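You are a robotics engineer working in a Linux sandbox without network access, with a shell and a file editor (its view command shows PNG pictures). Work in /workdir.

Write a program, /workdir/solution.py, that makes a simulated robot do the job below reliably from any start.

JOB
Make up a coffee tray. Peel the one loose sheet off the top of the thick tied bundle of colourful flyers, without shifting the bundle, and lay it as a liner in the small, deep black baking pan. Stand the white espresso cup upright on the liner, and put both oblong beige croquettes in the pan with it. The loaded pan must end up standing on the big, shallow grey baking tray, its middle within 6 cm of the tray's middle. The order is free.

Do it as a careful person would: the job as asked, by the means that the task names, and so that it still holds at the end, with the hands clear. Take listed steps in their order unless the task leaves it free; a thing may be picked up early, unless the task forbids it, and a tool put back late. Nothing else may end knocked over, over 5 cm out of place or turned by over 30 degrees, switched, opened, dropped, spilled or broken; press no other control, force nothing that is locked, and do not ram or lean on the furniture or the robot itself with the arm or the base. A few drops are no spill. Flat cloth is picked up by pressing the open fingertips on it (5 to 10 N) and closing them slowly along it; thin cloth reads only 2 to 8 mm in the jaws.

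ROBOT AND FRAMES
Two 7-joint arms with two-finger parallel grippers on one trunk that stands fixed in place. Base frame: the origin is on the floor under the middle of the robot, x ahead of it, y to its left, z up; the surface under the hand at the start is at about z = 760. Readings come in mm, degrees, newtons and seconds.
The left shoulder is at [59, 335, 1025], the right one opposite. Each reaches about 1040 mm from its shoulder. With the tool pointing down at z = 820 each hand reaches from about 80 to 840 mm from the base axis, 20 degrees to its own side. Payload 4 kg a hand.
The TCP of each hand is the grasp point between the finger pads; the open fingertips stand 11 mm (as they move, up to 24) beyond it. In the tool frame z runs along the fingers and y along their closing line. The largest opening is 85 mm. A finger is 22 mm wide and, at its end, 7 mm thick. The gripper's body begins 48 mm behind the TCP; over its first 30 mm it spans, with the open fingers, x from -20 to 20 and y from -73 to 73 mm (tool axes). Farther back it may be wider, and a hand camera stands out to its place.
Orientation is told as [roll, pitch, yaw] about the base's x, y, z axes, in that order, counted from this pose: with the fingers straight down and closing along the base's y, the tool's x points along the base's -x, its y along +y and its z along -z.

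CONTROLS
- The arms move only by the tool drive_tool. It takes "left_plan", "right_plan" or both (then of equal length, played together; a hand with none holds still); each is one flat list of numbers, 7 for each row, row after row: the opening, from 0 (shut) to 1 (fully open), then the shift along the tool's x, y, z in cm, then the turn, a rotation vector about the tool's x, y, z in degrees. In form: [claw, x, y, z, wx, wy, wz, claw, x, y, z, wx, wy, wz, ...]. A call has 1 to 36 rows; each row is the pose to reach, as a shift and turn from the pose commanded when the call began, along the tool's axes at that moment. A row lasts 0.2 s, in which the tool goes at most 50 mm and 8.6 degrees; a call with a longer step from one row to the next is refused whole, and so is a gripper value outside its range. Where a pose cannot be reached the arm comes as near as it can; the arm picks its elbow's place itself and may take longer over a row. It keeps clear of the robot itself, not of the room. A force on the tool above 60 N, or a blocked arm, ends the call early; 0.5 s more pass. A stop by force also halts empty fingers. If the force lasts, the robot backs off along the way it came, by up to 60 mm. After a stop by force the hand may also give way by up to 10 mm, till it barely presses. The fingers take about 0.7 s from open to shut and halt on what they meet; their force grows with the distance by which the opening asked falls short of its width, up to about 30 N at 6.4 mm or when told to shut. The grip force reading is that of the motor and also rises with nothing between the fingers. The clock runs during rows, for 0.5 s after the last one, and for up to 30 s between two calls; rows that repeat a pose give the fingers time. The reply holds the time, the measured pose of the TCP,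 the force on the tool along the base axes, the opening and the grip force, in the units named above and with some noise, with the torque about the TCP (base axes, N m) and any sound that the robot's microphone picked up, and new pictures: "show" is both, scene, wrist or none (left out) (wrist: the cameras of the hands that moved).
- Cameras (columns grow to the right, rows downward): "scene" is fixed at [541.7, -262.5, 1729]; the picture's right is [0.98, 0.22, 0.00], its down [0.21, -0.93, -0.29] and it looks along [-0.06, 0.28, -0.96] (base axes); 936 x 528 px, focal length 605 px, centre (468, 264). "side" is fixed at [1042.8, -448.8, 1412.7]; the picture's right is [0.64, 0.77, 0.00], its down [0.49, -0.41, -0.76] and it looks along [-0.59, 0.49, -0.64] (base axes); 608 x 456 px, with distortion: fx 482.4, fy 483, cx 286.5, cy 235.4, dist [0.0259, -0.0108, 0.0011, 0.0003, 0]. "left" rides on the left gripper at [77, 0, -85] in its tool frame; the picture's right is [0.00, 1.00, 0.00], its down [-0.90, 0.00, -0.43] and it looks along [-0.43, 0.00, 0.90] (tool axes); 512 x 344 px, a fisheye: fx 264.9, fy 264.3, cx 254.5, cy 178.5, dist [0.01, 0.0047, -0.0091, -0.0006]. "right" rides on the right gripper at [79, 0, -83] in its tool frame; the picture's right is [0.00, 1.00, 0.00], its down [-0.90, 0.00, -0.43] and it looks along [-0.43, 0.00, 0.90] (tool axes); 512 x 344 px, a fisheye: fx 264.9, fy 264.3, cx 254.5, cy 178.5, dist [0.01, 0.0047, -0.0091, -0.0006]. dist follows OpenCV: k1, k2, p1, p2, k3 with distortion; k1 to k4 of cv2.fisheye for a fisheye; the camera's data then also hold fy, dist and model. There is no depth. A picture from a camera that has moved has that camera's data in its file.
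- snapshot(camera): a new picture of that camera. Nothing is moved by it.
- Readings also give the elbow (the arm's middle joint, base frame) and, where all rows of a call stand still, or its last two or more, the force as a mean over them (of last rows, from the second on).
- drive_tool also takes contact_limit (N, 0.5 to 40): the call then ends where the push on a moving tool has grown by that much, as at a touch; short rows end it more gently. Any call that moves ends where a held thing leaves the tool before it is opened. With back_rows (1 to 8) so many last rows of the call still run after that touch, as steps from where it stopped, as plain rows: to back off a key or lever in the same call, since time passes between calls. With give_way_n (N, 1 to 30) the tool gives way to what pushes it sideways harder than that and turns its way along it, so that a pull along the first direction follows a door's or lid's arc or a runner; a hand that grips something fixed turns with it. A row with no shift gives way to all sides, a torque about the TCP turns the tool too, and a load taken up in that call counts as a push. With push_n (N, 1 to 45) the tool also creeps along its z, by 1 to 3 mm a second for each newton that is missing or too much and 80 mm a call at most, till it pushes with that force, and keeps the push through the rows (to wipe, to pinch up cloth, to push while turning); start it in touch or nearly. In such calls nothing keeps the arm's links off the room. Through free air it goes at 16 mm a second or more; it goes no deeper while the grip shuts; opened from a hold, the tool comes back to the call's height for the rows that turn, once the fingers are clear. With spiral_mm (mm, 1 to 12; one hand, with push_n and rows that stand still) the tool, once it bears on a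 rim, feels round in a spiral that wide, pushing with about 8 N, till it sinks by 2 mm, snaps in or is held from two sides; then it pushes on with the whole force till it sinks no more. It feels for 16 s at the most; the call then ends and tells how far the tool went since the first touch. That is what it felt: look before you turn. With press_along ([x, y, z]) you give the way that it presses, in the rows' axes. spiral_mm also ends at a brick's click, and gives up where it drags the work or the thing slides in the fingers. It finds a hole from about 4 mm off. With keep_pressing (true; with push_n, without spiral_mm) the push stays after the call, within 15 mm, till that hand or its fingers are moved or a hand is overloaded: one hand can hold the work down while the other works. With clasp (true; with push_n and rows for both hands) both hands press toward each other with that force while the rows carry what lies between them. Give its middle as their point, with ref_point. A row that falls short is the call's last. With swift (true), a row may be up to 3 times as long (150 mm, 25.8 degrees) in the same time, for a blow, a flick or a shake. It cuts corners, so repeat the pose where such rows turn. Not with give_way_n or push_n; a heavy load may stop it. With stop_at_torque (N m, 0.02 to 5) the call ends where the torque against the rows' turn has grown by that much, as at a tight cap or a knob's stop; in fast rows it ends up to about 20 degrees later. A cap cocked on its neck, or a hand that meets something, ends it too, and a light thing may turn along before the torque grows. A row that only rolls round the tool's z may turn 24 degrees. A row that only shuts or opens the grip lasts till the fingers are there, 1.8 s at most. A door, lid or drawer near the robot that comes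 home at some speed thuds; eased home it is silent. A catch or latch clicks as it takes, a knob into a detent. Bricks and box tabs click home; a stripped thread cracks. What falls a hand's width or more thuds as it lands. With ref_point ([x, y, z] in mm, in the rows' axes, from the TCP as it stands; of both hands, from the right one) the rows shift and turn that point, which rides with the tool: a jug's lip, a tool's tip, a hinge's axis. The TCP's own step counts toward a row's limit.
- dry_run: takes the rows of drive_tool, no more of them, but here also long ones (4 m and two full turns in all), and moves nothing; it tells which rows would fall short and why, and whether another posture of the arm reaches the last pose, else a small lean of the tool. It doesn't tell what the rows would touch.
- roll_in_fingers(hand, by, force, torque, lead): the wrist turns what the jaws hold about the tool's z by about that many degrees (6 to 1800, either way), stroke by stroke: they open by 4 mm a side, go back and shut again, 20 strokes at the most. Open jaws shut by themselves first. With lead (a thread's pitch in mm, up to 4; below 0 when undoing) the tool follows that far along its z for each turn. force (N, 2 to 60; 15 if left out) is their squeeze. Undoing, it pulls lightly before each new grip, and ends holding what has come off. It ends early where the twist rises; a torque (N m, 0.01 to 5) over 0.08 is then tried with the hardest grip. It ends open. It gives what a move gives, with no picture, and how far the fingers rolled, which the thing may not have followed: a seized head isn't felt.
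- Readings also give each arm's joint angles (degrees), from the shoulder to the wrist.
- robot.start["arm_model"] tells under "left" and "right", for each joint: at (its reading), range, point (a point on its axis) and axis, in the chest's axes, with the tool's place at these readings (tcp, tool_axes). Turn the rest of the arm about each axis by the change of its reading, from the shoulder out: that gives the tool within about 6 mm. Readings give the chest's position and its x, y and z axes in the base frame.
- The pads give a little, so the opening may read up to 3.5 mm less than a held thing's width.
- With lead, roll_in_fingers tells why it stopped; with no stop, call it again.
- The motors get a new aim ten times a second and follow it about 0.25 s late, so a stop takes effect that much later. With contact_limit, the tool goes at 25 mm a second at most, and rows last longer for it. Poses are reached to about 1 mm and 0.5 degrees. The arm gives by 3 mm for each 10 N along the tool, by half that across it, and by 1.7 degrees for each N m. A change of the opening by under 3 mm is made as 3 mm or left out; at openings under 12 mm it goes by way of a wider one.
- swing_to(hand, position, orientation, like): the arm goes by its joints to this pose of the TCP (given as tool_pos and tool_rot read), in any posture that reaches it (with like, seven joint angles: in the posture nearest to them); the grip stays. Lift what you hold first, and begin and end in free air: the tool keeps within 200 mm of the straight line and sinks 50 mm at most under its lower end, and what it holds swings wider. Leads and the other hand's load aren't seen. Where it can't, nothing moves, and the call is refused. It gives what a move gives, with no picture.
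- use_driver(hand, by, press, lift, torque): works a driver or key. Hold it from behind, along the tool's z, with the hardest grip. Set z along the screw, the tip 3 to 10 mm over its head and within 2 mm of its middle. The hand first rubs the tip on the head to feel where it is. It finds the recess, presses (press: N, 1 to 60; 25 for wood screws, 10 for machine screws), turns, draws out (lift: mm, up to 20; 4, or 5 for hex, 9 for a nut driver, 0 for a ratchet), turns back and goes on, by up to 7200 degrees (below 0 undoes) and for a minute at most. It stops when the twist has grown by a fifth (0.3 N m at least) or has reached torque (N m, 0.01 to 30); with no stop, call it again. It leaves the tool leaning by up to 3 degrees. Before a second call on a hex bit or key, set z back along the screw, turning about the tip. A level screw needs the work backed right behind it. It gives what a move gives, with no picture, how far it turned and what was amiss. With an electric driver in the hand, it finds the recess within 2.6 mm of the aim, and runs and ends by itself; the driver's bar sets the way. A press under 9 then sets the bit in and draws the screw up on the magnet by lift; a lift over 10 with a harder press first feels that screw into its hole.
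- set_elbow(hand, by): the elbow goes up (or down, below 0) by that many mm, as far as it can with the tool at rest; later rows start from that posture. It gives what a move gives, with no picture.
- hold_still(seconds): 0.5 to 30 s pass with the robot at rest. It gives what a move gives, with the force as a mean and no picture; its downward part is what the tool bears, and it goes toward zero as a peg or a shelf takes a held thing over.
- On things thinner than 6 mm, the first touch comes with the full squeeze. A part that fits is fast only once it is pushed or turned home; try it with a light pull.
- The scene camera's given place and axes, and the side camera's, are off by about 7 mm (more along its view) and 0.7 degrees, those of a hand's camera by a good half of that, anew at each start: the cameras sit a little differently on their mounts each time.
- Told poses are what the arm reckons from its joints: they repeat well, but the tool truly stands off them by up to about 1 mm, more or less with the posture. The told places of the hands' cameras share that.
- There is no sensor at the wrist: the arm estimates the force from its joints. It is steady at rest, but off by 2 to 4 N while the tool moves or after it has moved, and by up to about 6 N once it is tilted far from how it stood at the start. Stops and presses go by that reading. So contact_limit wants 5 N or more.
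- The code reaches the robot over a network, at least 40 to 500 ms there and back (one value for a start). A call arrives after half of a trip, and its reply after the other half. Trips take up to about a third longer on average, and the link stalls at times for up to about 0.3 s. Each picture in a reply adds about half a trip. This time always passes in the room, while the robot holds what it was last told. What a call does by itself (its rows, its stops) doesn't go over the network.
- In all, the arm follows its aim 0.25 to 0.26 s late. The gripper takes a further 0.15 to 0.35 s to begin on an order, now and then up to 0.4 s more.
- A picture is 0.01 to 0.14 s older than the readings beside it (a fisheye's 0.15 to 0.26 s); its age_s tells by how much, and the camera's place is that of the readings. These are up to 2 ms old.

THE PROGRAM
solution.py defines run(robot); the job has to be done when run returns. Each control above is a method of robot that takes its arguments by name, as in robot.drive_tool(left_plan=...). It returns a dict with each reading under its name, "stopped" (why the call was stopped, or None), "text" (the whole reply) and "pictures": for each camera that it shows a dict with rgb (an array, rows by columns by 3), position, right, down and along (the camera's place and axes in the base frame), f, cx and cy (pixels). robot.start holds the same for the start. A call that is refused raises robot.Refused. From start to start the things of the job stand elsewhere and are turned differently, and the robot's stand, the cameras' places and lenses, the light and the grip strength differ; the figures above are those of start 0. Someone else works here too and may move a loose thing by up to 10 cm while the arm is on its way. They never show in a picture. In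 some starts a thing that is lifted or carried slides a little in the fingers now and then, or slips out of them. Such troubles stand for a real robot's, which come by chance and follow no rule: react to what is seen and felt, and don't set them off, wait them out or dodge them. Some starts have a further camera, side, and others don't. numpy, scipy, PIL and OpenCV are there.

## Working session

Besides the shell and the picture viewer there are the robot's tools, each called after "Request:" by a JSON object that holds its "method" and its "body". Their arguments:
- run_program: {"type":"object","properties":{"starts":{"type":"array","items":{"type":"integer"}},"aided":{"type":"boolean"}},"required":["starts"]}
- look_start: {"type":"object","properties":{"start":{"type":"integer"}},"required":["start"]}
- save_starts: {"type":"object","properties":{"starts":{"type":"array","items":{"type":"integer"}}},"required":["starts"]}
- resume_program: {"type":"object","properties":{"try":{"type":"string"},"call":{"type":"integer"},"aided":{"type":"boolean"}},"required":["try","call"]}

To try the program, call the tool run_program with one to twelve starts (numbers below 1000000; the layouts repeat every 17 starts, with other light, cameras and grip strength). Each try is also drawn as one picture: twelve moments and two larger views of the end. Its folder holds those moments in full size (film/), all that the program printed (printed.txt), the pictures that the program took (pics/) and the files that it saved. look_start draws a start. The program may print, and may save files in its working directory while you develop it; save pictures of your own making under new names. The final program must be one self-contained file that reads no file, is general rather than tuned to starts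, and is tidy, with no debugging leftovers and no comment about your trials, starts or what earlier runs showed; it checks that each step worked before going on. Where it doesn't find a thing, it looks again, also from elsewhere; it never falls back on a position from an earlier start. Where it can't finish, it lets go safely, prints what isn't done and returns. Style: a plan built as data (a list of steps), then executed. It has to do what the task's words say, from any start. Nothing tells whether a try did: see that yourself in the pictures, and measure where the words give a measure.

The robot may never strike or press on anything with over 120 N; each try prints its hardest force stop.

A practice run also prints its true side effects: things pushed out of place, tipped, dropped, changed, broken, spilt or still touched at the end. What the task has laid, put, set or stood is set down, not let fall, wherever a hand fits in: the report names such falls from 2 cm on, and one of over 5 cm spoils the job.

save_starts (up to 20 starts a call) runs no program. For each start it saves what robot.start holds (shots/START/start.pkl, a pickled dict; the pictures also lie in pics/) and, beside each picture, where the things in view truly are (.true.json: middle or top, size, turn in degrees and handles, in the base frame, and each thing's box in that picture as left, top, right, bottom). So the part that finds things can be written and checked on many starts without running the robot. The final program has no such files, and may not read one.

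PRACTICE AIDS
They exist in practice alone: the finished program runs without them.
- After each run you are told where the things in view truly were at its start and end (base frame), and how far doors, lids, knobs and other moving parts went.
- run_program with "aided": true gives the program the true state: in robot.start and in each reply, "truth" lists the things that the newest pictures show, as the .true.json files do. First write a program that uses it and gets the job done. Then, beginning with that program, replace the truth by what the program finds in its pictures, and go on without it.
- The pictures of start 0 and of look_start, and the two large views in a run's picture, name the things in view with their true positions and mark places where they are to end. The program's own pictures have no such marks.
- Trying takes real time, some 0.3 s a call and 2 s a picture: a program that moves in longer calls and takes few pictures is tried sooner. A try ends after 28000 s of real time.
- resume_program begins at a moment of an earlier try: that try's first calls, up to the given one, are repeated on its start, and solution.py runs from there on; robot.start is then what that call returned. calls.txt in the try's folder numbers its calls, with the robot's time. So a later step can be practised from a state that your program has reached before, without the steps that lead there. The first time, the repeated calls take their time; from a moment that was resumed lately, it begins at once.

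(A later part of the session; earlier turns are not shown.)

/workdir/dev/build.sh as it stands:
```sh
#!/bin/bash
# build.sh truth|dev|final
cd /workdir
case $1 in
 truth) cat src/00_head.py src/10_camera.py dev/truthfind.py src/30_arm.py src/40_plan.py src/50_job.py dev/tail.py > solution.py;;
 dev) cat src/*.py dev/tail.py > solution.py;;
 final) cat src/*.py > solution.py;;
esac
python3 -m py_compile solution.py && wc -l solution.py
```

```bash
cd /workdir; cat src/30_arm.py src/40_plan.py
```

```text
# ---------------------------------------------------------------- arms

class Arm:
    def __init__(self, robot, name, readings):
        self.robot, self.name, self.readings = robot, name, readings
        self.side = 1 if name == "left" else -1
        model = robot.start["arm_model"][name]
        self.shoulder = np.add(robot.start["chest position"], model["point"][1])
        self.opening = FULL_OPENING
        self.yaw = 0.0
        self.camera_error = np.zeros(6)
        self.rest = np.array([400, 470 * self.side, 1050, 230 * self.side, 0, 0], float)

    @property
    def pose(self):
        spin = Rotation.from_euler("xyz", self.readings[self.name + "_tool_rot"], degrees=True)
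        fingers = spin.apply([0, 0, -1])
        lean = np.degrees(np.arctan2(norm(fingers[:2]), -fingers[2])) * unit(heading(fingers))
        level = Rotation.from_rotvec([-lean[1], lean[0], 0], degrees=True) * spin
        yaw = self.yaw + wrap(heading(level.apply([1, 0, 0])) - self.yaw)
        return np.array([*self.readings[self.name + "_tool_pos"], yaw, *lean])

    @property
    def width(self):
        return self.readings[self.name + "_grip_width"]

    @property
    def squeeze(self):
        return self.readings[self.name + "_gripper_force"]

    @property
    def holds(self):
        return self.squeeze > 1.2 and self.width > self.opening + 0.6

    def middle_yaw(self, xy):
        """The yaw at which the last joint stands in the middle of its range."""
        return heading(xy - self.shoulder[:2]) + 180 * self.side

    def unwrapped(self, yaw, xy):
        middle = self.middle_yaw(xy)
        return middle + wrap(yaw - middle)

    def wrist(self, poses):
        return poses[..., :3] - WRIST_TO_TCP * axes(poses)[..., 2] - self.shoulder

    def posture(self, poses, swivel=0):
        """Joint angles with the elbow straight up; the wrist's also for an elbow swivelled aside."""
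        wrist = self.wrist(poses)
        span = norm(wrist)
        elbow = np.arccos(np.clip((span ** 2 - UPPER_ARM ** 2 - FOREARM ** 2)
                                  / (2 * UPPER_ARM * FOREARM), -1, 1))
        upper = (np.arctan2(norm(wrist[..., :2]), wrist[..., 2])
                 - np.arctan2(FOREARM * np.sin(elbow), UPPER_ARM + FOREARM * np.cos(elbow)))
        swing = np.radians(heading(wrist))
        forearm = (Rotation.from_rotvec(swivel * wrist / span[..., None], degrees=True)
                   * Rotation.from_euler("ZY", np.stack([swing, upper + elbow], -1)))
        rest = forearm.inv().as_matrix() @ axes(poses) * [-1, -1, 1]
        joints = [-self.side * swing, upper, 0 * swing, elbow,
                  self.side * np.arctan2(rest[..., 1, 2], rest[..., 0, 2]),
                  np.arccos(np.clip(rest[..., 2, 2], -1, 1)),
                  self.side * np.arctan2(rest[..., 2, 1], -rest[..., 2, 0])]
        return np.degrees(np.stack(joints, -1))

    def reaches(self, poses):
        span = norm(self.wrist(poses))
        twist = np.abs(poses[..., 3] - self.middle_yaw(poses[..., :2]))
        wrist_free = False
        for swivel in (0, -25, 25, -50, 50):
            joints = self.posture(poses, swivel)
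            wrist_free |= (joints[..., 5] < 104) & (np.abs(joints[..., 6]) < 150)
        return (span < REACH) & (span > 300) & (twist < 145) & wrist_free

    def _order(self, control, **arguments):
        try:
            reply = control(**arguments)
        except self.robot.Refused as refusal:
            raise Setback(f"{self.name} arm: {refusal}") from refusal
        self.readings.update(reply)
        return reply

    def play(self, poses, openings, **options):
        here = self.pose
        tool = axes(here)
        shifts = (poses[:, :3] - here[:3]) @ tool / 10
        turns = Rotation.from_matrix(tool.T @ axes(poses)).as_rotvec(degrees=True)
        plan = np.column_stack([np.clip(openings / FULL_OPENING, 0, 1), shifts, turns]).round(5)
        reply = self._order(self.robot.drive_tool, **{self.name + "_plan": plan.ravel().tolist()},
                            show="none", **options)
        self.opening, self.yaw = openings[-1], (here[3] + poses[-1, 3]) / 2
        self.yaw = self.pose[3]
        return reply["stopped"]

    def _follow(self, waypoints, opening, speed, **options):
        """Go smoothly through the waypoints; tell why the arm stopped early, if it did."""
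        corners = [self.pose, *waypoints]
        fine = np.concatenate([np.linspace(a, b, 30) for a, b in zip(corners, corners[1:])])
        spins = Rotation.from_matrix(axes(fine))
        rows = np.maximum(norm(np.diff(fine[:, :3], axis=0)) / (0.2 * speed),
                          np.degrees((spins[:-1].inv() * spins[1:]).magnitude()) / min(7.5, speed / 22))
        rows = np.concatenate([[0], np.cumsum(rows + 1e-9)])
        count = int(np.ceil(rows[-1])) + 2
        pace = np.minimum(3, np.minimum(np.arange(count) + 1, count - np.arange(count)))
        share = np.cumsum(pace) / pace.sum()
        poses = np.column_stack([np.interp(share * rows[-1], rows, column) for column in fine.T])
        openings = self.opening + share * (0 if opening is None else opening - self.opening)
        for part in np.array_split(np.arange(count), -(-count // 36)):
            stopped = self.play(poses[part], openings[part], **options)
            if stopped:
                return stopped
            miss = self.pose - poses[part[-1]]
            if norm(miss[:3]) > 8 or norm(miss[3:]) > 4:
                return "the hand fell short of its pose"
        return None

    def go(self, *waypoints, opening=None, speed=200, **options):
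        stopped = self._follow(waypoints, opening, speed, **options)
        if stopped:
            raise Setback(f"{self.name} arm: {stopped}")

    def feel_to(self, pose, force=6, speed=20):
        """Creep toward a pose; tell whether something was touched on the way."""
        stopped = self._follow([pose], None, speed, contact_limit=force)
        if stopped and "force" not in stopped:
            raise Setback(f"{self.name} arm: {stopped}")
        return bool(stopped)

    def touch_down(self, pose):
        """Creep toward a pose until a touch repeats, and tell how far above the pose the hand is."""
        for _ in range(4):
            before = self.pose[2]
            if not self.feel_to(pose, force=7) or before - self.pose[2] < 7 or self.pose[2] - pose[2] < 16:
                break
            self.go(raised(self.pose, 4), speed=40)
        return self.pose[2] - pose[2]

    def grip(self, *openings, **options):
        """Move only the fingers, through these openings."""
        return self.play(np.tile(self.pose, (len(openings), 1)), np.array(openings, float), **options)

    def swing(self, pose):
        """Go by the joints, into the posture that the planning counts on."""
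        spin = Rotation.from_matrix(axes(pose) @ DOWN).as_euler("xyz", degrees=True)
        self._order(self.robot.swing_to, hand=self.name, position=pose[:3].tolist(),
                    orientation=spin.tolist(), like=self.posture(pose).tolist())
        self.yaw = pose[3]

    def rise(self):
        """Go up to the travelling height, drawing the hand in where the reach is short."""
        goal = self.aloft(self.pose)
        if self.pose[2] < TRAVEL_HEIGHT - 5 and self._follow([goal], None, 200):
            self.go(goal)

    def aloft(self, pose):
        pose = raised(pose, max(0, TRAVEL_HEIGHT - pose[2]))
        excess = max(0, norm(self.wrist(pose)) - REACH)
        pose[:2] -= 1.2 * excess * unit(heading(pose[:2] - self.shoulder[:2]))
        return pose

    def travel(self, pose, opening=None):
        """Bring the empty hand to a pose, passing above everything on the table."""
        if np.abs(self.pose - pose).max() < 3 and opening in (None, self.opening):
            return
        near = norm(self.pose[:2] - pose[:2]) < 40 and norm(self.pose[3:] - pose[3:]) < 20
        if not near:
            self.rise()
            if self._follow([self.aloft(pose)], opening, 200):
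                self.swing(self.aloft(pose))
        if norm(self.pose[:3] - pose[:3]) > 3 or opening not in (None, self.opening):
            self.go(pose, opening=opening)

    def look(self):
        self.grip(self.opening)
        picture = self.robot.snapshot(camera=self.name)["pictures"][self.name]
        return View(picture, self)

    def look_from(self, camera, yaw, lean=(0, 0)):
        self.travel(pose_with(camera, CAMERA_ON_TOOL, yaw, lean), FULL_OPENING)
        return self.look()

    def look_down_on(self, xy, height, turn=0.0):
        """A picture from as nearly above a spot as the reach allows."""
        outward = heading(xy - self.shoulder[:2])
        for back, lean in product(range(20, 400, 20), (25, 35, 45)):
            camera = [*(xy - back * unit(outward)), TABLE + height]
            view = (outward + 180 * self.side + turn, lean * unit(outward + turn / 2))
            if self.reaches(pose_with(camera, CAMERA_ON_TOOL, *view)):
                return self.look_from(camera, *view)
        raise Setback(f"the {self.name} camera cannot get above {xy.round()}")


# ---------------------------------------------------------------- choosing grasps

class Obstacles(NamedTuple):
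    """The things of the job as upright blocks, and the roughly known clutter around them."""
    blocks: list
    clutter: Clutter

    def clearance(self, points):
        """The least distance of each set of points from the blocks."""
        least = np.full(points.shape[:-2], 100.0)
        for thing, size in self.blocks:
            aside = thing.outside(points[..., :2], size)
            if size in (TRAY, PAN):
                aside = np.abs(aside + METAL / 2) - METAL / 2
            above = points[..., 2] - thing.z - size.height
            apart = np.hypot(np.maximum(aside, 0), np.maximum(above, 0))
            least = np.minimum(least, (apart + np.minimum(np.maximum(aside, above), 0)).min(-1))
        return least

    def cost(self, points):
        cluttered = np.maximum(12 - self.clutter.distance(points), 0)
        return crowding(self.clearance(points)) + 0.4 * cluttered.max(-1) + 6 * cluttered.mean(-1)


def crowding(clearance):
    return 1.0 * np.maximum(14 - clearance, 0) + 12.0 * np.maximum(4 - clearance, 0)


def gripper_points(opening):
    """Points on the fingers, their links, the gripper's body and the camera, in the tool's frame."""
    half, tip = opening / 2, finger_length(opening)
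    profile = [(11, half, 0), (11, half + 8, 0), (11, half + 8, 10), (11, half + 8, 20),
               (11, half + 8, 30), (13, half + 16, 38), (13, half + 29, 45), (13, half + 32, 52),
               (19, half + 5, 42), (19, half + 12, 48), (14, half / 2 + 49, 70), (14, 68, 92),
               (38, 20, 90), (38, 38, 120), (46, 46, 170)]
    points = [(x * sx, y * sy, tip - back) for x, y, back in profile for sx in (-1, 0, 1) for sy in (-1, 1)]
    points += product((60, 82, 104), (-24, 0, 24), (-66, -105))
    points += product((-75, -55), (-30, 30), (-85, -125))
    return np.array(points, float)


class Grasp(NamedTuple):
    arm: Arm
    pose: np.ndarray
    opening: float
    held_yaw: float     # the thing's heading once the fingers have closed on it
    cost: float


class Spots(NamedTuple):
    """Where a thing may be set down: rows of middles, headings and costs, on one floor."""
    xy: np.ndarray
    yaw: np.ndarray
    cost: np.ndarray
    z: float


class Transfer(NamedTuple):
    grasp: Grasp
    start: Thing
    goal: Thing
    turn: float

    def path(self, lift):
        share = np.linspace(0, 1, 13)
        middles = self.start.xy + share[:, None] * (self.goal.xy - self.start.xy)
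        return raised(carried(self.grasp.pose, self.start.xy, middles, share * self.turn), lift)

    @property
    def release(self):
        return self.path(self.goal.z - self.start.z)[-1]

    def starting_at(self, thing, symmetry):
        """The same transfer, for a thing that lies a little differently."""
        turn = wrap(thing.yaw - self.start.yaw, symmetry)
        grasp = self.grasp._replace(pose=carried(self.grasp.pose, self.start.xy, thing.xy, turn),
                                    held_yaw=self.grasp.held_yaw + turn)
        return Transfer(grasp, replace(thing, yaw=self.start.yaw + turn), self.goal, self.turn - turn)


def both_ways(arm, xy, yaw):
    return [arm.unwrapped(yaw + flip, xy) for flip in (0, 180)]


def pan_grasps(arm, pan):
    """One finger inside a wall and one outside, at the wall's middle."""
    for wall, pitch in product((0, 90, 180, 270), (0, -10, 10, -20, 20)):
        lever = PAN[wall // 90 % 2] / 2 - METAL / 2
        xy = pan.xy + lever * unit(pan.yaw + wall)
        for yaw in both_ways(arm, xy, pan.yaw + wall + 90):
            pose = tips_at(xy, pan.z + 14 + abs(pitch) / 10, yaw, pitch * unit(yaw))
            pose[:2] += 13 * np.tan(np.radians(pitch)) * unit(yaw)
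            yield Grasp(arm, pose, 32, pan.yaw, abs(pitch) * 0.7 + lever / 3)


def cup_grasps(arm, cup):
    """Across the body, beside the handle, leaning only about the closing line."""
    for skew, pitch in product(range(-45, 46, 15), range(-32, 33, 4)):
        for yaw in both_ways(arm, cup.xy, cup.yaw + skew):
            on_tool = [0, 0, finger_length(CUP.width) - 14]
            pose = pose_with([*cup.xy, cup.z + 30], on_tool, yaw, pitch * unit(yaw))
            yield Grasp(arm, pose, CUP.width + 20, cup.yaw, abs(pitch) * 0.5 + abs(skew) * 0.06)


def croquette_grasps(arm, croquette):
    """Across the middle, with the fingertips as low as the surface allows."""
    middle = CROQUETTE.height / 2
    for skew, pitch, roll in product((0, -15, 15), range(-40, 41, 5), (0, -6, 6, -12, 12)):
        opening = CROQUETTE.width + 13 + abs(skew) * 0.4
        sideways = np.clip(0.2 * pitch, -6, 6)
        droop = ((11 - abs(sideways)) * np.sin(np.radians(abs(pitch)))
                 + (opening / 2 + 8) * np.sin(np.radians(abs(roll))))
        depth = (middle - 2.5 - droop) / np.cos(np.radians(np.hypot(pitch, roll)))
        if depth < 3.5:
            continue
        cost = abs(pitch) * 0.3 + abs(roll) * 0.8 + abs(skew) * 0.5 + 1.5 * max(0, 7 - depth)
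        for yaw in both_ways(arm, croquette.xy, croquette.yaw + skew):
            on_tool = [sideways, 0, finger_length(CROQUETTE.width) - depth]
            pose = pose_with([*croquette.xy, croquette.z + middle], on_tool, yaw, turned([pitch, roll], yaw))
            yield Grasp(arm, pose, opening, croquette.yaw + skew, cost)


def spots_on_tray(tray):
    """The pan's long side is to point away from the robot, as the liner is trailed in that way."""
    yaw = tray.yaw + np.arange(0, 360, 90)
    room = (np.array(TRAY[:2] * 2) - PAN.length) / 2 - 22
    xy = tray.xy - np.minimum(room, 20)[:, None] * unit(wrap(yaw, 180))
    return Spots(xy, yaw, 2 * np.abs(wrap(yaw - 10, 180)), TABLE + METAL)


def spots_in_pan(pan, wishes, footprint, obstacles):
    """Spots near the wished ones, dearer where the thing's footprint comes close to something."""
    yaws = np.arange(0, 360, 15)
    offsets = np.array(list(product(range(-60, 61, 10), range(-50, 51, 10))), float)
    astray = norm(offsets[:, None] - np.array(wishes)).min(1)
    xy = np.repeat(pan.world(offsets), len(yaws), 0)
    yaw = np.tile(pan.yaw + yaws, len(offsets))
    points = at_height(xy[:, None] + turned(footprint, yaw[:, None]), pan.z + 15)
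    room = np.minimum(obstacles.clearance(points), -METAL - pan.outside(points[..., :2], PAN).max(1))
    cost = np.repeat(0.4 * astray, len(yaws)) + crowding(room)
    best = np.concatenate([rows[np.argsort(cost[rows])[:8]] for rows in np.arange(len(xy)).reshape(-1, len(yaws)).T])
    return Spots(xy[best], yaw[best], cost[best], pan.z + METAL)


def best_transfer(thing, grasps, spots, obstacles, release_opening):
    """The cheapest pair of a grasp and a spot between which the arm can carry the thing level."""
    ranked = []
    for grasp in grasps:
        if grasp.arm.reaches(np.array([grasp.pose, raised(grasp.pose, HOVER)])).all():
            cost = (grasp.cost + obstacles.cost(placed(gripper_points(grasp.opening), grasp.pose))
                    + 0.02 * norm(thing.xy - grasp.arm.shoulder[:2]))
            ranked.append(grasp._replace(cost=cost))
    fingers = gripper_points(release_opening)
    best, lowest = None, np.inf
    for grasp in sorted(ranked, key=lambda g: g.cost):
        if grasp.cost + spots.cost.min() >= lowest:
            break
        arm = grasp.arm
        turns = arm.unwrapped(grasp.pose[3] + spots.yaw - grasp.held_yaw, spots.xy) - grasp.pose[3]
        poses = raised(carried(grasp.pose, thing.xy, spots.xy, turns), spots.z - thing.z)
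        usable = np.flatnonzero(arm.reaches(poses) & arm.reaches(raised(poses, HOVER)))
        if not len(usable):
            continue
        costs = (grasp.cost + spots.cost[usable] + 0.04 * np.abs(turns[usable])
                 + crowding(obstacles.clearance(placed(fingers, poses[usable]))))
        for k, cost in sorted(zip(usable, costs), key=lambda pair: pair[1])[:8]:
            transfer = Transfer(grasp, thing, Thing(spots.xy[k], spots.yaw[k], spots.z), turns[k])
            if cost < lowest and arm.reaches(transfer.path(HOVER)).all():
                best, lowest = transfer, cost
    if best is None:
        raise Setback("no grasp is within reach")
    return best


def carrying_height(transfer, footprint, obstacles):
    """The least lift at which hand and load pass well above everything on their way."""
    grasp, start = transfer.grasp, transfer.start
    load = at_height(start.xy + turned(footprint, grasp.held_yaw), start.z)
    points = np.vstack([(load - grasp.pose[:3]) @ axes(grasp.pose), gripper_points(grasp.opening)])
    for lift in np.arange(35, HOVER, 5):
        swept = placed(points, transfer.path(lift)).reshape(-1, 3)
        if obstacles.clearance(swept) > 22 and (obstacles.clutter.distance(swept) < 1).mean() < 0.01:
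            return lift
    return HOVER


def filled(size, spacing):
    """Points that cover a thing's footprint."""
    edge = outline(size, spacing)[0]
    return np.vstack([edge * scale for scale in np.arange(1, 0, -2 * spacing / size.width)])


PAN_FOOTPRINT = filled(PAN, 14)
CROQUETTE_FOOTPRINT = filled(CROQUETTE, 8)
CUP_FOOTPRINT = np.vstack([filled(CUP, 9), list(product(np.linspace(30, HANDLE_REACH, 5), (-5, 5)))])



# ---------------------------------------------------------------- handling the sheet

# A stage is where the fingertips are along a track, their height above it, and their lean.
REACHING_UNDER = [(-25, 60, 62), (-18, -6, 62), (BITE, -6, 62)]
CLOSING = [(BITE, height, 62) for height in np.linspace(-5, 1, 6)]
PEELING = [(BITE + 15, 55, 50), (BITE + 70, 215, 45)]
# The free end is drawn in over the far rim, so that its edge never stubs against the floor.
TRAILING = [(85, 262, 45), (85, 190, 45), (40, 178, 45), (0, 154, 45), (-35, 120, 45),
            (-55, 95, 45), (-85, 95, 45), (-78, 50, 40), (-68, 33, 35)]
LEAVING = [(-108, 93, 35)]
SHEET_OPENING = 36.0


class Track(NamedTuple):
    """An upright plane in which the fingers move, lean and close."""
    xy: np.ndarray
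    z: float
    way: float
    yaw: float

    def poses(self, stages):
        way = unit(self.way)
        return np.array([tips_at(self.xy + along * way, self.z + height, self.yaw, lean * way)
                         for along, height, lean in stages])


class Lining(NamedTuple):
    arm: Arm
    slide: float        # how far the sheet has still to be slid over the edge
    take: Track         # from the end of the sheet, once it has been slid
    lay: Track          # from the middle of the pan


def best_lining(arms, sheet, bundle, pan, obstacles):
    """The hand, the end of the sheet and the way into the pan that leave the most room."""
    slides = np.arange(-80.0, BUNDLE.length)
    options = []
    for arm, inward, along, flip in product(arms, (sheet.yaw, sheet.yaw + 180),
                                            (pan.yaw, pan.yaw + 180), (90, -90)):
        ends = sheet.xy - (SHEET.length / 2 + slides[:, None]) * unit(inward)
        k = np.argmax(bundle.outside(ends, BUNDLE) >= OVERHANG)
        take = Track(ends[k], TABLE + BUNDLE.height, inward, arm.unwrapped(inward + flip, ends[k]))
        lay = Track(pan.xy, pan.z + METAL, along, take.yaw + wrap(along - inward))
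        hand = placed(gripper_points(SHEET_OPENING), take.poses(REACHING_UNDER))
        poses = np.vstack([take.poses(REACHING_UNDER + PEELING), lay.poses(TRAILING + LEAVING)])
        if arm.reaches(poses).all() and obstacles.clearance(hand).min() > 0:
            cost = obstacles.cost(hand).max() + 0.2 * abs(slides[k]) + 0.05 * norm(take.xy - arm.shoulder[:2])
            options.append((cost, Lining(arm, slides[k], take, lay)))
    if not options:
        raise Setback("neither end of the sheet is within reach")
    return min(options, key=lambda option: option[0])[1]
```

```bash
cd /workdir; cat src/45_scene.py src/50_job.py; cat dev/tail.py
```

```text
# ---------------------------------------------------------------- what is known of the table

def sure(thing, name):
    if thing is None:
        raise Setback(f"the {name} is not to be seen")
    return thing


def clearest(things, name):
    return sure(max(things, key=lambda thing: thing.score, default=None), name)


def has_moved(before, after, shape):
    return norm(after.xy - before.xy) > 12 or abs(wrap(after.yaw - before.yaw, shape.symmetry)) > 20


class Scene:
    """Where the things of the job were last seen, and what that says of the job."""

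    def __init__(self):
        self.tray = self.pan = self.bundle = self.sheet = self.cup = self.clutter = None
        self.croquettes = []
        self.lined = False

    def in_pan(self, thing):
        return self.pan.outside(thing.xy, PAN) < -METAL

    def grounded(self, thing):
        """The thing at the height of what it stands on."""
        floors = int(self.tray.outside(thing.xy, TRAY) < 0) + int(self.in_pan(thing))
        return replace(thing, z=TABLE + METAL * floors)

    def note_pan(self, pan, turn=None):
        """The pan has a new place, and what lies in it has gone along."""
        if self.pan is not None:
            turn = wrap(pan.yaw - self.pan.yaw, 180) if turn is None else turn
            self.sheet, self.cup, *self.croquettes = (
                replace(thing, xy=pan.xy + turned(thing.xy - self.pan.xy, turn), yaw=thing.yaw + turn)
                if thing is not None and self.in_pan(thing) else thing
                for thing in (self.sheet, self.cup, *self.croquettes))
        on_tray = self.tray.outside(pan.xy, TRAY) < 0
        self.pan = replace(pan, yaw=wrap(pan.yaw, 180), z=TABLE + METAL * on_tray)

    def note_sheet(self, sheet):
        self.sheet = sheet
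        ends = self.pan.local(sheet.world(np.array([[-SHEET.length / 2, 0], [SHEET.length / 2, 0]])))
        self.lined = bool((np.abs(ends) < [PAN.length / 2 + 18, 42]).all())

    def read_table(self, views):
        """Find everything afresh, in pictures that cover the table."""
        self.tray = clearest(find(views, TRAY_SHAPE), "tray")
        self.note_pan(clearest(find(views, PAN_SHAPE._replace(least_score=0.5)), "pan"))
        self.bundle = clearest(find(views, BUNDLE_SHAPE._replace(least_score=0.5)), "bundle")
        self.cup = self.grounded(clearest(find(views, CUP_SHAPE), "cup"))
        self.croquettes = [self.grounded(croquette) for croquette in find(views, CROQUETTE_SHAPE, count=20)
                           if self.in_pan(croquette) or croquette.score > 0.45][:2]
        if len(self.croquettes) < 2:
            raise Setback("a croquette is not to be seen")
        if not self.lined:
            sheets = find(views, SHEET_SHAPE, around(self.bundle.xy, 180), TABLE + BUNDLE.height)
            self.note_sheet(clearest(sheets or map(self.grounded, find(views, SHEET_SHAPE)), "loose sheet"))
        self.clutter = Clutter(views, [*self.bodies(), (self.sheet, SHEET)])

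    def read_pan(self, views):
        """Make sure of the tray, the pan and all that is thought to be in it, in pictures from nearby."""
        self.tray = sure(follow(views, TRAY_SHAPE, self.tray), "tray")
        self.note_pan(sure(follow(views, PAN_SHAPE, self.pan), "pan"))
        if self.in_pan(self.sheet) and not self.lined:
            self.note_sheet(sure(follow(views, SHEET_SHAPE, self.grounded(self.sheet)), "sheet in the pan"))
        if self.in_pan(self.cup):
            self.cup = self.grounded(sure(follow(views, CUP_SHAPE, self.cup), "upright cup in the pan"))
        seen = find(views, CROQUETTE_SHAPE, around(self.pan.xy, 110), self.pan.z + METAL, count=10)
        self.croquettes = [*filter(self.in_pan, seen), *self.croquettes_left()][:2]
        if len(self.croquettes) < 2:
            raise Setback("a croquette is not to be seen in the pan")

    def bodies(self):
        handle = Size(HANDLE_REACH - CUP.corner, 12, CUP.height, 3)
        return [(self.tray, TRAY), (self.pan, PAN), (self.bundle, BUNDLE), (self.cup, CUP),
                (replace(self.cup, xy=self.cup.world([HANDLE_REACH - handle.length / 2, 0])), handle),
                *((croquette, CROQUETTE) for croquette in self.croquettes)]

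    def obstacles(self, but=None):
        bodies = self.bodies()
        if but is self.cup:
            del bodies[4]
        return Obstacles([body for body in bodies if body[0] is not but], self.clutter)

    def croquettes_left(self):
        return [croquette for croquette in self.croquettes if not self.in_pan(croquette)]

    def pan_is_on_tray(self):
        rim = self.tray.outside(self.pan.world(PAN_FOOTPRINT), TRAY).max()
        return norm(self.pan.xy - self.tray.xy) < 48 and rim < -METAL

    def liner_is_in_pan(self):
        return self.lined

    def cup_is_on_liner(self):
        return self.lined and self.in_pan(self.cup) and self.sheet.outside(self.cup.xy, SHEET) < -18

    def one_croquette_is_in_pan(self):
        return sum(map(self.in_pan, self.croquettes)) >= 1

    def both_croquettes_are_in_pan(self):
        return sum(map(self.in_pan, self.croquettes)) >= 2


# ---------------------------------------------------------------- the job

class Kind(NamedTuple):
    name: str
    size: Size
    shape: Shape
    grasps: Callable
    footprint: np.ndarray
    closing: float
    held_widths: tuple
    release_opening: float


PANS = Kind("pan", PAN, PAN_SHAPE, pan_grasps, PAN_FOOTPRINT, 0, (1, 9), 22)
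CUPS = Kind("cup", CUP, CUP_SHAPE, cup_grasps, CUP_FOOTPRINT, 0, (44, 57), 67)
# Closing 3 to 4 mm under its width squeezes a croquette with 10 to 15 N; shut jaws crush it.
CROQUETTES = Kind("croquette", CROQUETTE, CROQUETTE_SHAPE, croquette_grasps, CROQUETTE_FOOTPRINT,
                  20, (20, 31), 37)

# Camera x, y, z, yaw and lean for the left hand; the right hand mirrors them.
# The second round of looks is for what the first one has missed.
SURVEYS = [[(570, 200, 1180, 180, 25), (600, 60, 1130, 90, 0), (600, 400, 1130, 270, 0)],
           [(680, 60, 1070, 160, 30), (700, 330, 1070, 180, 30), (460, 160, 1100, 135, 10)]]


class Job:
    def __init__(self, robot):
        readings = dict(robot.start)
        self.arms = [Arm(robot, name, readings) for name in ("left", "right")]
        self.scene = Scene()

    # ------------------------------------------------------------ looking

    def make_way_for(self, arm):
        for other in self.arms:
            if other is not arm:
                other.travel(other.rest)

    def survey(self):
        views = []
        for stations in SURVEYS:
            for arm in self.arms:
                self.make_way_for(arm)
                views += [arm.look_from([x, y * arm.side, z], yaw * arm.side, (lean, 0))
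                          for x, y, z, yaw, lean in stations]
            calibrate(views)
            try:
                return self.scene.read_table(views)
            except Setback:
                if stations is SURVEYS[-1]:
                    raise

    def look_closely(self, arm, xy):
        self.make_way_for(arm)
        return [arm.look_down_on(xy, 300, turn) for turn in (-35, 35)]

    def inspect(self, arm):
        self.scene.read_pan(self.look_closely(arm, self.scene.pan.xy))

    # ------------------------------------------------------------ pick and place

    def approach(self, kind, thing, spots, obstacles):
        """Come down to just above a thing, looking on the way and following it if it is moved."""
        others = [other for other, size in obstacles.blocks if size == kind.size]
        for _ in range(4):
            grasps = [grasp for arm in self.arms for grasp in kind.grasps(arm, thing)]
            transfer = best_transfer(thing, grasps, spots, obstacles, kind.release_opening)
            arm = transfer.grasp.arm
            self.make_way_for(arm)
            for height, opening in ((HOVER, FULL_OPENING), (kind.size.height, transfer.grasp.opening)):
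                arm.travel(raised(transfer.grasp.pose, height), opening)
                seen = follow([arm.look()], kind.shape, thing, others)
                if seen is None or has_moved(thing, seen, kind.shape):
                    break
                thing = seen
                transfer = transfer.starting_at(thing, kind.shape.symmetry)
            else:
                return transfer
            thing = sure(follow(self.look_closely(arm, thing.xy), kind.shape, thing, others), kind.name)
        raise Setback(f"the {kind.name} does not stay in place")

    @staticmethod
    def confirm_hold(arm, kind):
        least, most = kind.held_widths
        if not (arm.holds and least <= arm.width <= most):
            raise Setback(f"the fingers read {arm.width} mm, which is no hold on the {kind.name}")

    def pick(self, kind, grasp):
        arm = grasp.arm
        arm.travel(raised(grasp.pose, kind.size.height))
        if arm.feel_to(grasp.pose, force=9):
            if arm.pose[2] - grasp.pose[2] > 10:
                raise Setback(f"the fingers met something on their way down to the {kind.name}")
            arm.go(raised(arm.pose, 2))
        if arm.grip(kind.closing, kind.closing):
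            arm.grip(kind.closing, kind.closing)
        self.confirm_hold(arm, kind)

    def set_down(self, kind, arm, pose):
        """Lower the load till it stands, and let go; a touch far too high is not its floor."""
        if arm.touch_down(raised(pose, -10)) > 10 + kind.size.height * 0.6:
            raise Setback(f"the {kind.name} met something on its way down")
        self.confirm_hold(arm, kind)
        arm.grip(kind.release_opening, kind.release_opening)
        arm.go(raised(pose, HOVER), speed=120)

    def move(self, kind, thing, spots, obstacles):
        """Carry a thing to one of the spots, or else back to where it was."""
        transfer = self.approach(kind, thing, spots, obstacles)
        arm, lift = transfer.grasp.arm, carrying_height(transfer, kind.footprint, obstacles)
        self.pick(kind, transfer.grasp)
        try:
            arm.go(*transfer.path(lift), speed=130)
            self.confirm_hold(arm, kind)
            self.set_down(kind, arm, transfer.release)
        except Setback:
            if arm.holds:
                back = raised(transfer.grasp.pose, lift + 15)
                arm.go(raised(arm.pose, back[2] - arm.pose[2]), back, speed=130)
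                self.set_down(kind, arm, transfer.grasp.pose)
            raise
        return transfer

    def let_go(self):
        """Set down whatever is still held, and take the hands up."""
        for arm in self.arms:
            if arm.holds:
                arm.touch_down(raised(arm.pose, TABLE - arm.pose[2]))
            if arm.opening < FULL_OPENING:
                arm.grip(*[min(arm.width + 14, FULL_OPENING)] * 2)
            arm.rise()

    # ------------------------------------------------------------ the sheet

    def lining(self):
        scene = self.scene
        return best_lining(self.arms, scene.sheet, scene.bundle, scene.pan, scene.obstacles())

    @staticmethod
    def drag(arm, track, start, end):
        """Press the shut fingertips on the sheet and slide it along the track."""
        above, below, goal = track.poses([(start, 9, 0), (start, -9, 0), (end, 0, 0)])
        arm.travel(raised(above, 30), 0)
        arm.go(above)
        if not arm.feel_to(below, force=5):
            raise Setback("the fingers did not touch the sheet")
        arm.grip(0, 0, push_n=5)
        arm.go(raised(goal, arm.pose[2] - goal[2]), speed=20, push_n=5)
        arm.go(raised(arm.pose, 40))

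    def slide_sheet_over_edge(self):
        scene = self.scene
        for _ in range(5):
            arm, slide, take, _ = self.lining()
            self.make_way_for(arm)
            arm.travel(take.poses([(max(slide, 0) + 60, 150, 0)])[0], FULL_OPENING)
            views = [arm.look()]
            scene.sheet = sure(follow(views, SHEET_SHAPE, scene.sheet), "loose sheet")
            scene.bundle = sure(follow(views, BUNDLE_SHAPE, scene.bundle), "bundle")
            lining = self.lining()
            if abs(lining.slide) < 6:
                return lining
            end = OVERHANG + 12 + max(0, -lining.slide)
            self.make_way_for(lining.arm)
            self.drag(lining.arm, lining.take, end + lining.slide, end)
            scene.sheet = replace(scene.sheet, xy=scene.sheet.xy - lining.slide * unit(lining.take.way))
        raise Setback("the sheet does not slide over the edge")

    @staticmethod
    def peel(arm, take):
        """Take the overhanging end of the sheet by its faces and peel it off."""
        above, beside, under = take.poses(REACHING_UNDER)
        arm.travel(above, SHEET_OPENING)
        if arm.feel_to(beside, force=10) or arm.feel_to(under, force=10):
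            arm.go(above, speed=60)
            raise Setback("the hand met something beside the bundle")
        arm.play(take.poses(CLOSING), np.linspace(30, 0, len(CLOSING)))
        arm.grip(0, 0)
        if not arm.holds:
            arm.go(beside, above, speed=60)
            raise Setback("the fingers missed the sheet")
        arm.go(*take.poses(PEELING), speed=100)

    # ------------------------------------------------------------ steps

    def put_pan_on_tray(self):
        scene = self.scene
        transfer = self.move(PANS, scene.pan, spots_on_tray(scene.tray), scene.obstacles(but=scene.pan))
        scene.note_pan(transfer.start)
        scene.note_pan(transfer.goal, transfer.turn)
        self.inspect(transfer.grasp.arm)

    def lay_liner(self):
        scene = self.scene
        arm, _, take, lay = self.slide_sheet_over_edge()
        self.peel(arm, take)
        arm.go(lay.poses(TRAILING)[0], speed=150)
        scene.note_pan(follow([arm.look()], PAN_SHAPE._replace(least_score=0.6), scene.pan) or scene.pan)
        turn = wrap(scene.pan.yaw - lay.way, 180)
        lay = Track(scene.pan.xy, scene.pan.z + METAL, lay.way + turn, lay.yaw + turn)
        if not arm.holds:
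            raise Setback("the sheet has slipped out")
        arm.go(*lay.poses(TRAILING), speed=60)
        arm.grip(16, 16)
        arm.go(*lay.poses(LEAVING), speed=60)
        scene.sheet = Thing(lay.xy, scene.sheet.yaw + lay.way - take.way, lay.z)
        self.inspect(arm)

    def stand_cup(self):
        scene = self.scene
        obstacles = scene.obstacles(but=scene.cup)
        spots = spots_in_pan(scene.pan, [scene.pan.local(scene.sheet.xy) + [40, 0]], CUP_FOOTPRINT, obstacles)
        transfer = self.move(CUPS, scene.cup, spots, obstacles)
        scene.cup = transfer.goal
        self.inspect(transfer.grasp.arm)

    def put_croquette(self):
        scene = self.scene
        croquette = scene.croquettes_left()[0]
        obstacles = scene.obstacles(but=croquette)
        spots = spots_in_pan(scene.pan, [(-35, 35), (-35, -35)], CROQUETTE_FOOTPRINT, obstacles)
        transfer = self.move(CROQUETTES, croquette, spots, obstacles)
        scene.croquettes = [transfer.goal if other is croquette else other for other in scene.croquettes]
        self.inspect(transfer.grasp.arm)


class Step(NamedTuple):
    aim: str
    act: Callable
    is_done: Callable
    tries: int = 5


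PLAN = [
    Step("put the pan on the tray", Job.put_pan_on_tray, Scene.pan_is_on_tray),
    Step("lay the loose sheet in the pan", Job.lay_liner, Scene.liner_is_in_pan),
    Step("stand the cup on the liner", Job.stand_cup, Scene.cup_is_on_liner),
    Step("put the first croquette in the pan", Job.put_croquette, Scene.one_croquette_is_in_pan),
    Step("put the second croquette in the pan", Job.put_croquette, Scene.both_croquettes_are_in_pan),
]


def execute(plan, job):
    """Work on the first step that is not done, until none is left or one has used up its tries."""
    tried = []
    job.survey()
    while step := next((step for step in plan if not step.is_done(job.scene)), None):
        if tried.count(step) == step.tries:
            return
        tried.append(step)
        try:
            step.act(job)
        except Setback as setback:
            print(f"{step.aim}: {setback}")
            job.let_go()
            job.survey()


def run(robot):
    job = Job(robot)
    try:
        for arm in job.arms:
            arm.swing(arm.rest)
        execute(PLAN, job)
    except Setback as setback:
        print("cannot go on:", setback)
    try:
        job.let_go()
        job.make_way_for(None)
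    except Setback as setback:
        print("the hands may not be clear:", setback)
    for step in PLAN:
        if job.scene.clutter is None or not step.is_done(job.scene):
            print("not done:", step.aim)


# DEV: logging and recording
import pickle as _pickle, sys as _sys, traceback as _tb, time as _time
_LOG = open('log.txt', 'w')
import builtins as _b
def _log(*a): _b.print(*a, file=_LOG, flush=True)
_OWN = ('baking tray', 'baking pan', 'tied bundle of flyers', 'coupon flyer', 'espresso cup', 'croquette')
def _where():
    names = [f.name for f in _tb.extract_stack() if not f.name.startswith(('_', '<')) and f.filename == _where.__code__.co_filename]
    return '/'.join(n for n in names if n not in ('run', 'call'))
class _Spy:
    def __init__(s, robot):
        s.r = robot; s.start = robot.start; s.Refused = robot.Refused; s.n = 0; s.rec = []; s.last = robot.start; s.known = []
    def __getattr__(s, name):
        def call(**kw):
            try:
                rep = getattr(s.r, name)(**kw)
            except s.r.Refused as e:
                _log('REFUSED', name, e); raise
            s.n += 1
            if name == 'snapshot':
                h = kw['camera']; p = rep['pictures'][h]; p['truth'] = rep.get('truth')
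                meta = {k: v for k, v in p.items() if k != 'rgb'}
                meta.update(n=s.n, hand=h, where=_where(), **{k: s.last.get(h + '_' + k) for k in ('tool_pos', 'tool_rot', 'grip_width')})
                s.rec.append(meta); _pickle.dump((s.start['left_tool_pos'], s.rec), open('rec.pkl', 'wb'))
                new = []
                for t in p['truth'] or []:
                    key = (t['name'], t['centre'], t.get('yaw'), t.get('tilt'))
                    if t['name'] in _OWN and key not in s.known:
                        s.known.append(key); new.append(key + ((t['own_corners'], t['lies_open']) if 'own_corners' in t else ()))
                _log(s.n, 'PIC', h, _where(), *new)
            elif name != 'dry_run':
                s.last = rep
                h = kw.get('hand') or ('left' if 'left_plan' in kw else 'right')
                r = lambda k: rep[h + '_' + k]
                extra = [l for l in rep['text'].split('\n') if l and not l.startswith(('left_', 'right_', 'chest', 'time', 'right j', 'left j', 'stopped'))]
                _log(s.n, rep['time'], h[0].upper(), _where(), np.round(r('tool_pos')).astype(int).tolist(), np.round(r('tool_rot')).astype(int).tolist(),
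                     'F', r('ft_force'), 'w', r('grip_width'), r('gripper_force'), 'j', np.round(r('joint angles')).astype(int).tolist(), (rep['stopped'] or '')[:100], extra or '')
            return rep
        return call
def _name(shape):
    return next(n for n, s in globals().items() if n.endswith('_SHAPE') and s.edges is shape.edges)[:-6].lower()
def _txt(t): return 'None' if t is None else f'[{t.xy[0]:.0f},{t.xy[1]:.0f} y{t.yaw:.0f} s{t.score:.2f}]'
_depth = [0]
def _logged(f, label):
    def _g(views, shape, *a, **k):
        _depth[0] += 1; out = f(views, shape, *a, **k); _depth[0] -= 1
        if not _depth[0]: _log('   ', label, _name(shape), *([_txt(t) for t in out[:3]] if isinstance(out, list) else [_txt(a[0]), '->', _txt(out)]))
        return out
    return _g
find, follow = _logged(find, 'find'), _logged(follow, 'follow')
_print = print
def print(*a): _print(*a); _log('PRINT', *a)
_run = run
def run(robot):
    try:
        _run(_Spy(robot))
    except Exception:
        _log(_tb.format_exc()); print(_tb.format_exc()[-600:])
    _log('cpu', _time.process_time())
```

```bash
cd /workdir; dev/build.sh dev; cat dev/show.sh; ls runs | tail -8
```

```text
1402 solution.py
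#!/bin/bash
# show.sh run from to [width] [grep]
sed -E 's/ j \[[^]]*\]//; s/look_down_on\/look_from/ldo/; s/stopped in row [0-9]+ \([a-z]+ hand\): //; s/the force on the tool changed by as much as was asked.*/TOUCH/; s/; the commanded pose.*//; s/execute\///; s/\/play//; s/put_pan_on_tray/PAN/; s/put_croquette/CRO/; s/stand_cup/CUP/; s/lay_liner/LIN/; s/slide_sheet_over_edge/slide/; s/look_closely\/ldo/close/' /workdir/runs/$1/log.txt | awk -v a=$2 -v b=$3 '{if ($1+0>0) n=$1+0} (n>=a && n<=b)' | grep -v "look/grip\|make_way\|ldo/travel\|close/travel\|look_from/travel" | grep -E "${5:-.}" | cut -c1-${4:-200}
017_start23
018_start21
019_start17
019_start23
019_start33
019_start35
019_start37
019_start39
```

Request:
{"method": "run_program", "body": {"starts": [35,1058,1076,1010], "aided": true}}

```text
start 35: the program ran to its end; ended at 327 s after 159 calls; force stops 0; side effects: none; picture: runs/024_start35/film.png
truly, at the start (base frame, mm): coupon flyer middle [450.0, -220.0, 816.0], its own corners [[406.0, -325.0, 816.0], [515.0, -314.0, 816.0], [494.0, -115.0, 816.0], [385.0, -126.0, 816.0]], 100% lying open; baking pan middle [444.0, 181.0, 780.0], turned -175.0 degrees; espresso cup middle [460.0, -29.0, 785.0], turned 171.0 degrees; croquette middle [662.0, -226.0, 771.0], turned 119.0 degrees; croquette middle [743.0, -150.0, 773.0], turned 5.0 degrees; baking tray middle [737.0, 49.0, 770.0], turned 0.0 degrees; tied bundle of flyers middle [470.0, -220.0, 788.0], turned 0.0 degrees; kitchen scale middle [680.0, -440.0, 769.0], turned 90.0 degrees; table rag middle [433.0, 523.0, 764.0], its own corners [[370.0, 586.0, 761.0], [369.0, 579.0, 762.0], [373.0, 579.0, 764.0], [381.0, 584.0, 765.0]], 29% lying open; flour canister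 middle [800.0, 400.0, 815.0], turned 90.0 degrees; kitchen scale tare button middle [766.0, -385.0, 779.0], slid to -0.0 (shut 0.0, open 2.0); oil dish middle [830.0, -350.0, 778.0], turned -90.0 degrees; tortilla press lever middle [696.0, 540.0, 806.0], turned to -0.0 degrees (shut 0.0, open 105.0); tortilla press middle [678.0, 540.0, 795.0], turned 90.0 degrees
truly, at the end (base frame, mm): coupon flyer middle [714.0, 49.0, 771.0], its own corners [[619.0, 100.0, 794.0], [620.0, -10.0, 785.0], [814.0, -1.0, 768.0], [811.0, 109.0, 768.0]], 100% lying open; baking pan middle [716.0, 49.0, 784.0], turned -90.0 degrees; espresso cup middle [737.0, 55.0, 793.0], turned 166.0 degrees; croquette middle [675.0, 17.0, 779.0], turned 77.0 degrees; croquette middle [670.0, 89.0, 781.0], turned 15.0 degrees; baking tray middle [737.0, 49.0, 770.0], turned 0.0 degrees; table rag middle [433.0, 523.0, 764.0], its own corners [[370.0, 586.0, 761.0], [369.0, 579.0, 762.0], [373.0, 579.0, 764.0], [381.0, 584.0, 765.0]], 29% lying open; tied bundle of flyers middle [470.0, -220.0, 788.0], turned 0.0 degrees; tortilla press lever middle [696.0, 540.0, 806.0], turned to -0.0 degrees (shut 0.0, open 105.0); tortilla press middle [678.0, 540.0, 795.0], turned 90.0 degrees; kitchen scale middle [680.0, -440.0, 769.0], turned 90.0 degrees
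truly, parts that move: kitchen scale tare button slides from 0 (shut) to 2 (open) mm: -0 at the start, -0 to -0 on the way, -0 at the end; tortilla press lever turns from 0 (shut) to 105 (open) degrees: -0 at the start, -0 to -0 on the way, -0 at the end; citrus press lever turns from 0 (shut) to 105 (open) degrees: -0 at the start, -0 to -0 on the way, -0 at the end

start 1058: the program ran to its end; ended at 310 s after 136 calls; force stops 0; side effects: none; picture: runs/024_start1058/film.png
truly, at the start (base frame, mm): coupon flyer middle [500.0, -270.0, 816.0], its own corners [[456.0, -375.0, 816.0], [565.0, -364.0, 816.0], [544.0, -165.0, 816.0], [435.0, -176.0, 816.0]], 100% lying open; baking pan middle [494.0, 258.0, 780.0], turned 9.0 degrees; espresso cup middle [499.0, -45.0, 785.0], turned 63.0 degrees; croquette middle [571.0, -437.0, 771.0], turned -157.0 degrees; croquette middle [743.0, -188.0, 773.0], turned 152.0 degrees; baking tray middle [787.0, -1.0, 770.0], turned 0.0 degrees; tied bundle of flyers middle [520.0, -270.0, 788.0], turned 0.0 degrees; table rag middle [483.0, 473.0, 764.0], its own corners [[420.0, 536.0, 761.0], [419.0, 529.0, 762.0], [423.0, 529.0, 764.0], [431.0, 534.0, 765.0]], 29% lying open; tortilla press lever middle [746.0, 490.0, 806.0], turned to -0.0 degrees (shut 0.0, open 105.0); flour canister middle [850.0, 350.0, 815.0], turned 90.0 degrees; tortilla press middle [728.0, 490.0, 795.0], turned 90.0 degrees
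truly, at the end (base frame, mm): coupon flyer middle [764.0, -1.0, 771.0], its own corners [[669.0, 53.0, 791.0], [670.0, -57.0, 790.0], [864.0, -56.0, 768.0], [863.0, 54.0, 768.0]], 100% lying open; baking pan middle [767.0, 0.0, 784.0], turned -90.0 degrees; espresso cup middle [800.0, 8.0, 793.0], turned 78.0 degrees; croquette middle [725.0, 30.0, 779.0], turned -169.0 degrees; croquette middle [726.0, -30.0, 781.0], turned 166.0 degrees; baking tray middle [787.0, -1.0, 770.0], turned 0.0 degrees; table rag middle [483.0, 473.0, 764.0], its own corners [[420.0, 536.0, 761.0], [419.0, 529.0, 762.0], [423.0, 529.0, 764.0], [431.0, 534.0, 765.0]], 29% lying open; tied bundle of flyers middle [520.0, -270.0, 788.0], turned 0.0 degrees; tortilla press lever middle [746.0, 490.0, 806.0], turned to -0.0 degrees (shut 0.0, open 105.0); tortilla press middle [728.0, 490.0, 795.0], turned 90.0 degrees; kitchen scale middle [730.0, -490.0, 769.0], turned 90.0 degrees
truly, parts that move: tortilla press lever turns from 0 (shut) to 105 (open) degrees: -0 at the start, -0 to -0 on the way, -0 at the end; kitchen scale tare button slides from 0 (shut) to 2 (open) mm: -0 at the start, -0 to -0 on the way, -0 at the end; citrus press lever turns from 0 (shut) to 105 (open) degrees: -0 at the start, -0 to -0 on the way, -0 at the end

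start 1076: the program ran to its end; ended at 325 s after 157 calls; force stops 0; side effects: none; picture: runs/024_start1076/film.png
truly, at the start (base frame, mm): coupon flyer middle [500.0, -220.0, 816.0], its own corners [[456.0, -325.0, 816.0], [565.0, -314.0, 816.0], [544.0, -115.0, 816.0], [435.0, -126.0, 816.0]], 100% lying open; baking pan middle [498.0, 321.0, 780.0], turned -11.0 degrees; espresso cup middle [481.0, -26.0, 785.0], turned 161.0 degrees; croquette middle [806.0, -134.0, 771.0], turned -46.0 degrees; croquette middle [893.0, -261.0, 773.0], turned -141.0 degrees; baking tray middle [787.0, 50.0, 770.0], turned 0.0 degrees; tied bundle of flyers middle [520.0, -220.0, 788.0], turned 0.0 degrees; kitchen scale middle [730.0, -440.0, 769.0], turned 90.0 degrees; kitchen scale tare button middle [816.0, -385.0, 779.0], slid to -0.0 (shut 0.0, open 2.0)
truly, at the end (base frame, mm): coupon flyer middle [763.0, 50.0, 771.0], its own corners [[669.0, 105.0, 789.0], [669.0, -4.0, 789.0], [862.0, -6.0, 768.0], [863.0, 104.0, 768.0]], 100% lying open; baking pan middle [766.0, 50.0, 784.0], turned -90.0 degrees; espresso cup middle [787.0, 54.0, 793.0], turned 163.0 degrees; croquette middle [716.0, 90.0, 779.0], turned 0.0 degrees; croquette middle [724.0, 26.0, 780.0], turned -165.0 degrees; baking tray middle [787.0, 50.0, 770.0], turned 0.0 degrees; table rag middle [483.0, 523.0, 764.0], its own corners [[420.0, 586.0, 761.0], [419.0, 579.0, 762.0], [423.0, 580.0, 764.0], [431.0, 584.0, 765.0]], 29% lying open; tied bundle of flyers middle [520.0, -220.0, 788.0], turned 0.0 degrees; tortilla press middle [728.0, 540.0, 795.0], turned 90.0 degrees; tortilla press lever middle [746.0, 540.0, 806.0], turned to -0.0 degrees (shut 0.0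, open 105.0); kitchen scale middle [730.0, -440.0, 769.0], turned 90.0 degrees
truly, parts that move: kitchen scale tare button slides from 0 (shut) to 2 (open) mm: -0 at the start, -0 to -0 on the way, -0 at the end; tortilla press lever turns from 0 (shut) to 105 (open) degrees: -0 at the start, -0 to -0 on the way, -0 at the end; citrus press lever turns from 0 (shut) to 105 (open) degrees: -0 at the start, -0 to -0 on the way, -0 at the end

start 1010: the program ran to its end; ended at 353 s after 153 calls; force stops 0; side effects: none; picture: runs/024_start1010/film.png
truly, at the start (base frame, mm): coupon flyer middle [450.0, -220.0, 816.0], its own corners [[406.0, -325.0, 816.0], [515.0, -314.0, 816.0], [494.0, -115.0, 816.0], [385.0, -126.0, 816.0]], 100% lying open; baking pan middle [563.0, 282.0, 780.0], turned -91.0 degrees; espresso cup middle [446.0, 12.0, 785.0], turned -29.0 degrees; croquette middle [680.0, -177.0, 771.0], turned 139.0 degrees; croquette middle [746.0, -151.0, 773.0], turned 83.0 degrees; baking tray middle [737.0, 49.0, 770.0], turned 0.0 degrees; tied bundle of flyers middle [470.0, -220.0, 788.0], turned 0.0 degrees; table rag middle [433.0, 523.0, 764.0], its own corners [[370.0, 586.0, 761.0], [369.0, 579.0, 762.0], [373.0, 579.0, 764.0], [381.0, 584.0, 765.0]], 29% lying open; tortilla press lever middle [696.0, 540.0, 806.0], turned to -0.0 degrees (shut 0.0, open 105.0); tortilla press middle [678.0, 540.0, 795.0], turned 90.0 degrees; flour canister middle [800.0, 400.0, 815.0], turned 90.0 degrees
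truly, at the end (base frame, mm): coupon flyer middle [715.0, 52.0, 771.0], its own corners [[620.0, 106.0, 790.0], [621.0, -4.0, 790.0], [814.0, -3.0, 768.0], [814.0, 107.0, 768.0]], 98% lying open; baking pan middle [717.0, 50.0, 784.0], turned -90.0 degrees; espresso cup middle [768.0, 34.0, 793.0], turned -59.0 degrees; croquette middle [675.0, 20.0, 779.0], turned 150.0 degrees; croquette middle [688.0, 80.0, 781.0], turned 34.0 degrees; baking tray middle [737.0, 49.0, 770.0], turned 0.0 degrees; table rag middle [433.0, 523.0, 764.0], its own corners [[370.0, 586.0, 761.0], [369.0, 579.0, 762.0], [373.0, 579.0, 764.0], [381.0, 584.0, 765.0]], 29% lying open; tied bundle of flyers middle [470.0, -220.0, 788.0], turned 0.0 degrees; tortilla press lever middle [696.0, 540.0, 806.0], turned to -0.0 degrees (shut 0.0, open 105.0); tortilla press middle [678.0, 540.0, 795.0], turned 90.0 degrees; kitchen scale middle [680.0, -440.0, 769.0], turned 90.0 degrees
truly, parts that move: tortilla press lever turns from 0 (shut) to 105 (open) degrees: -0 at the start, -0 to -0 on the way, -0 at the end; kitchen scale tare button slides from 0 (shut) to 2 (open) mm: -0 at the start, -0 to -0 on the way, -0 at the end; citrus press lever turns from 0 (shut) to 105 (open) degrees: -0 at the start, -0 to -0 on the way, -0 at the end
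```

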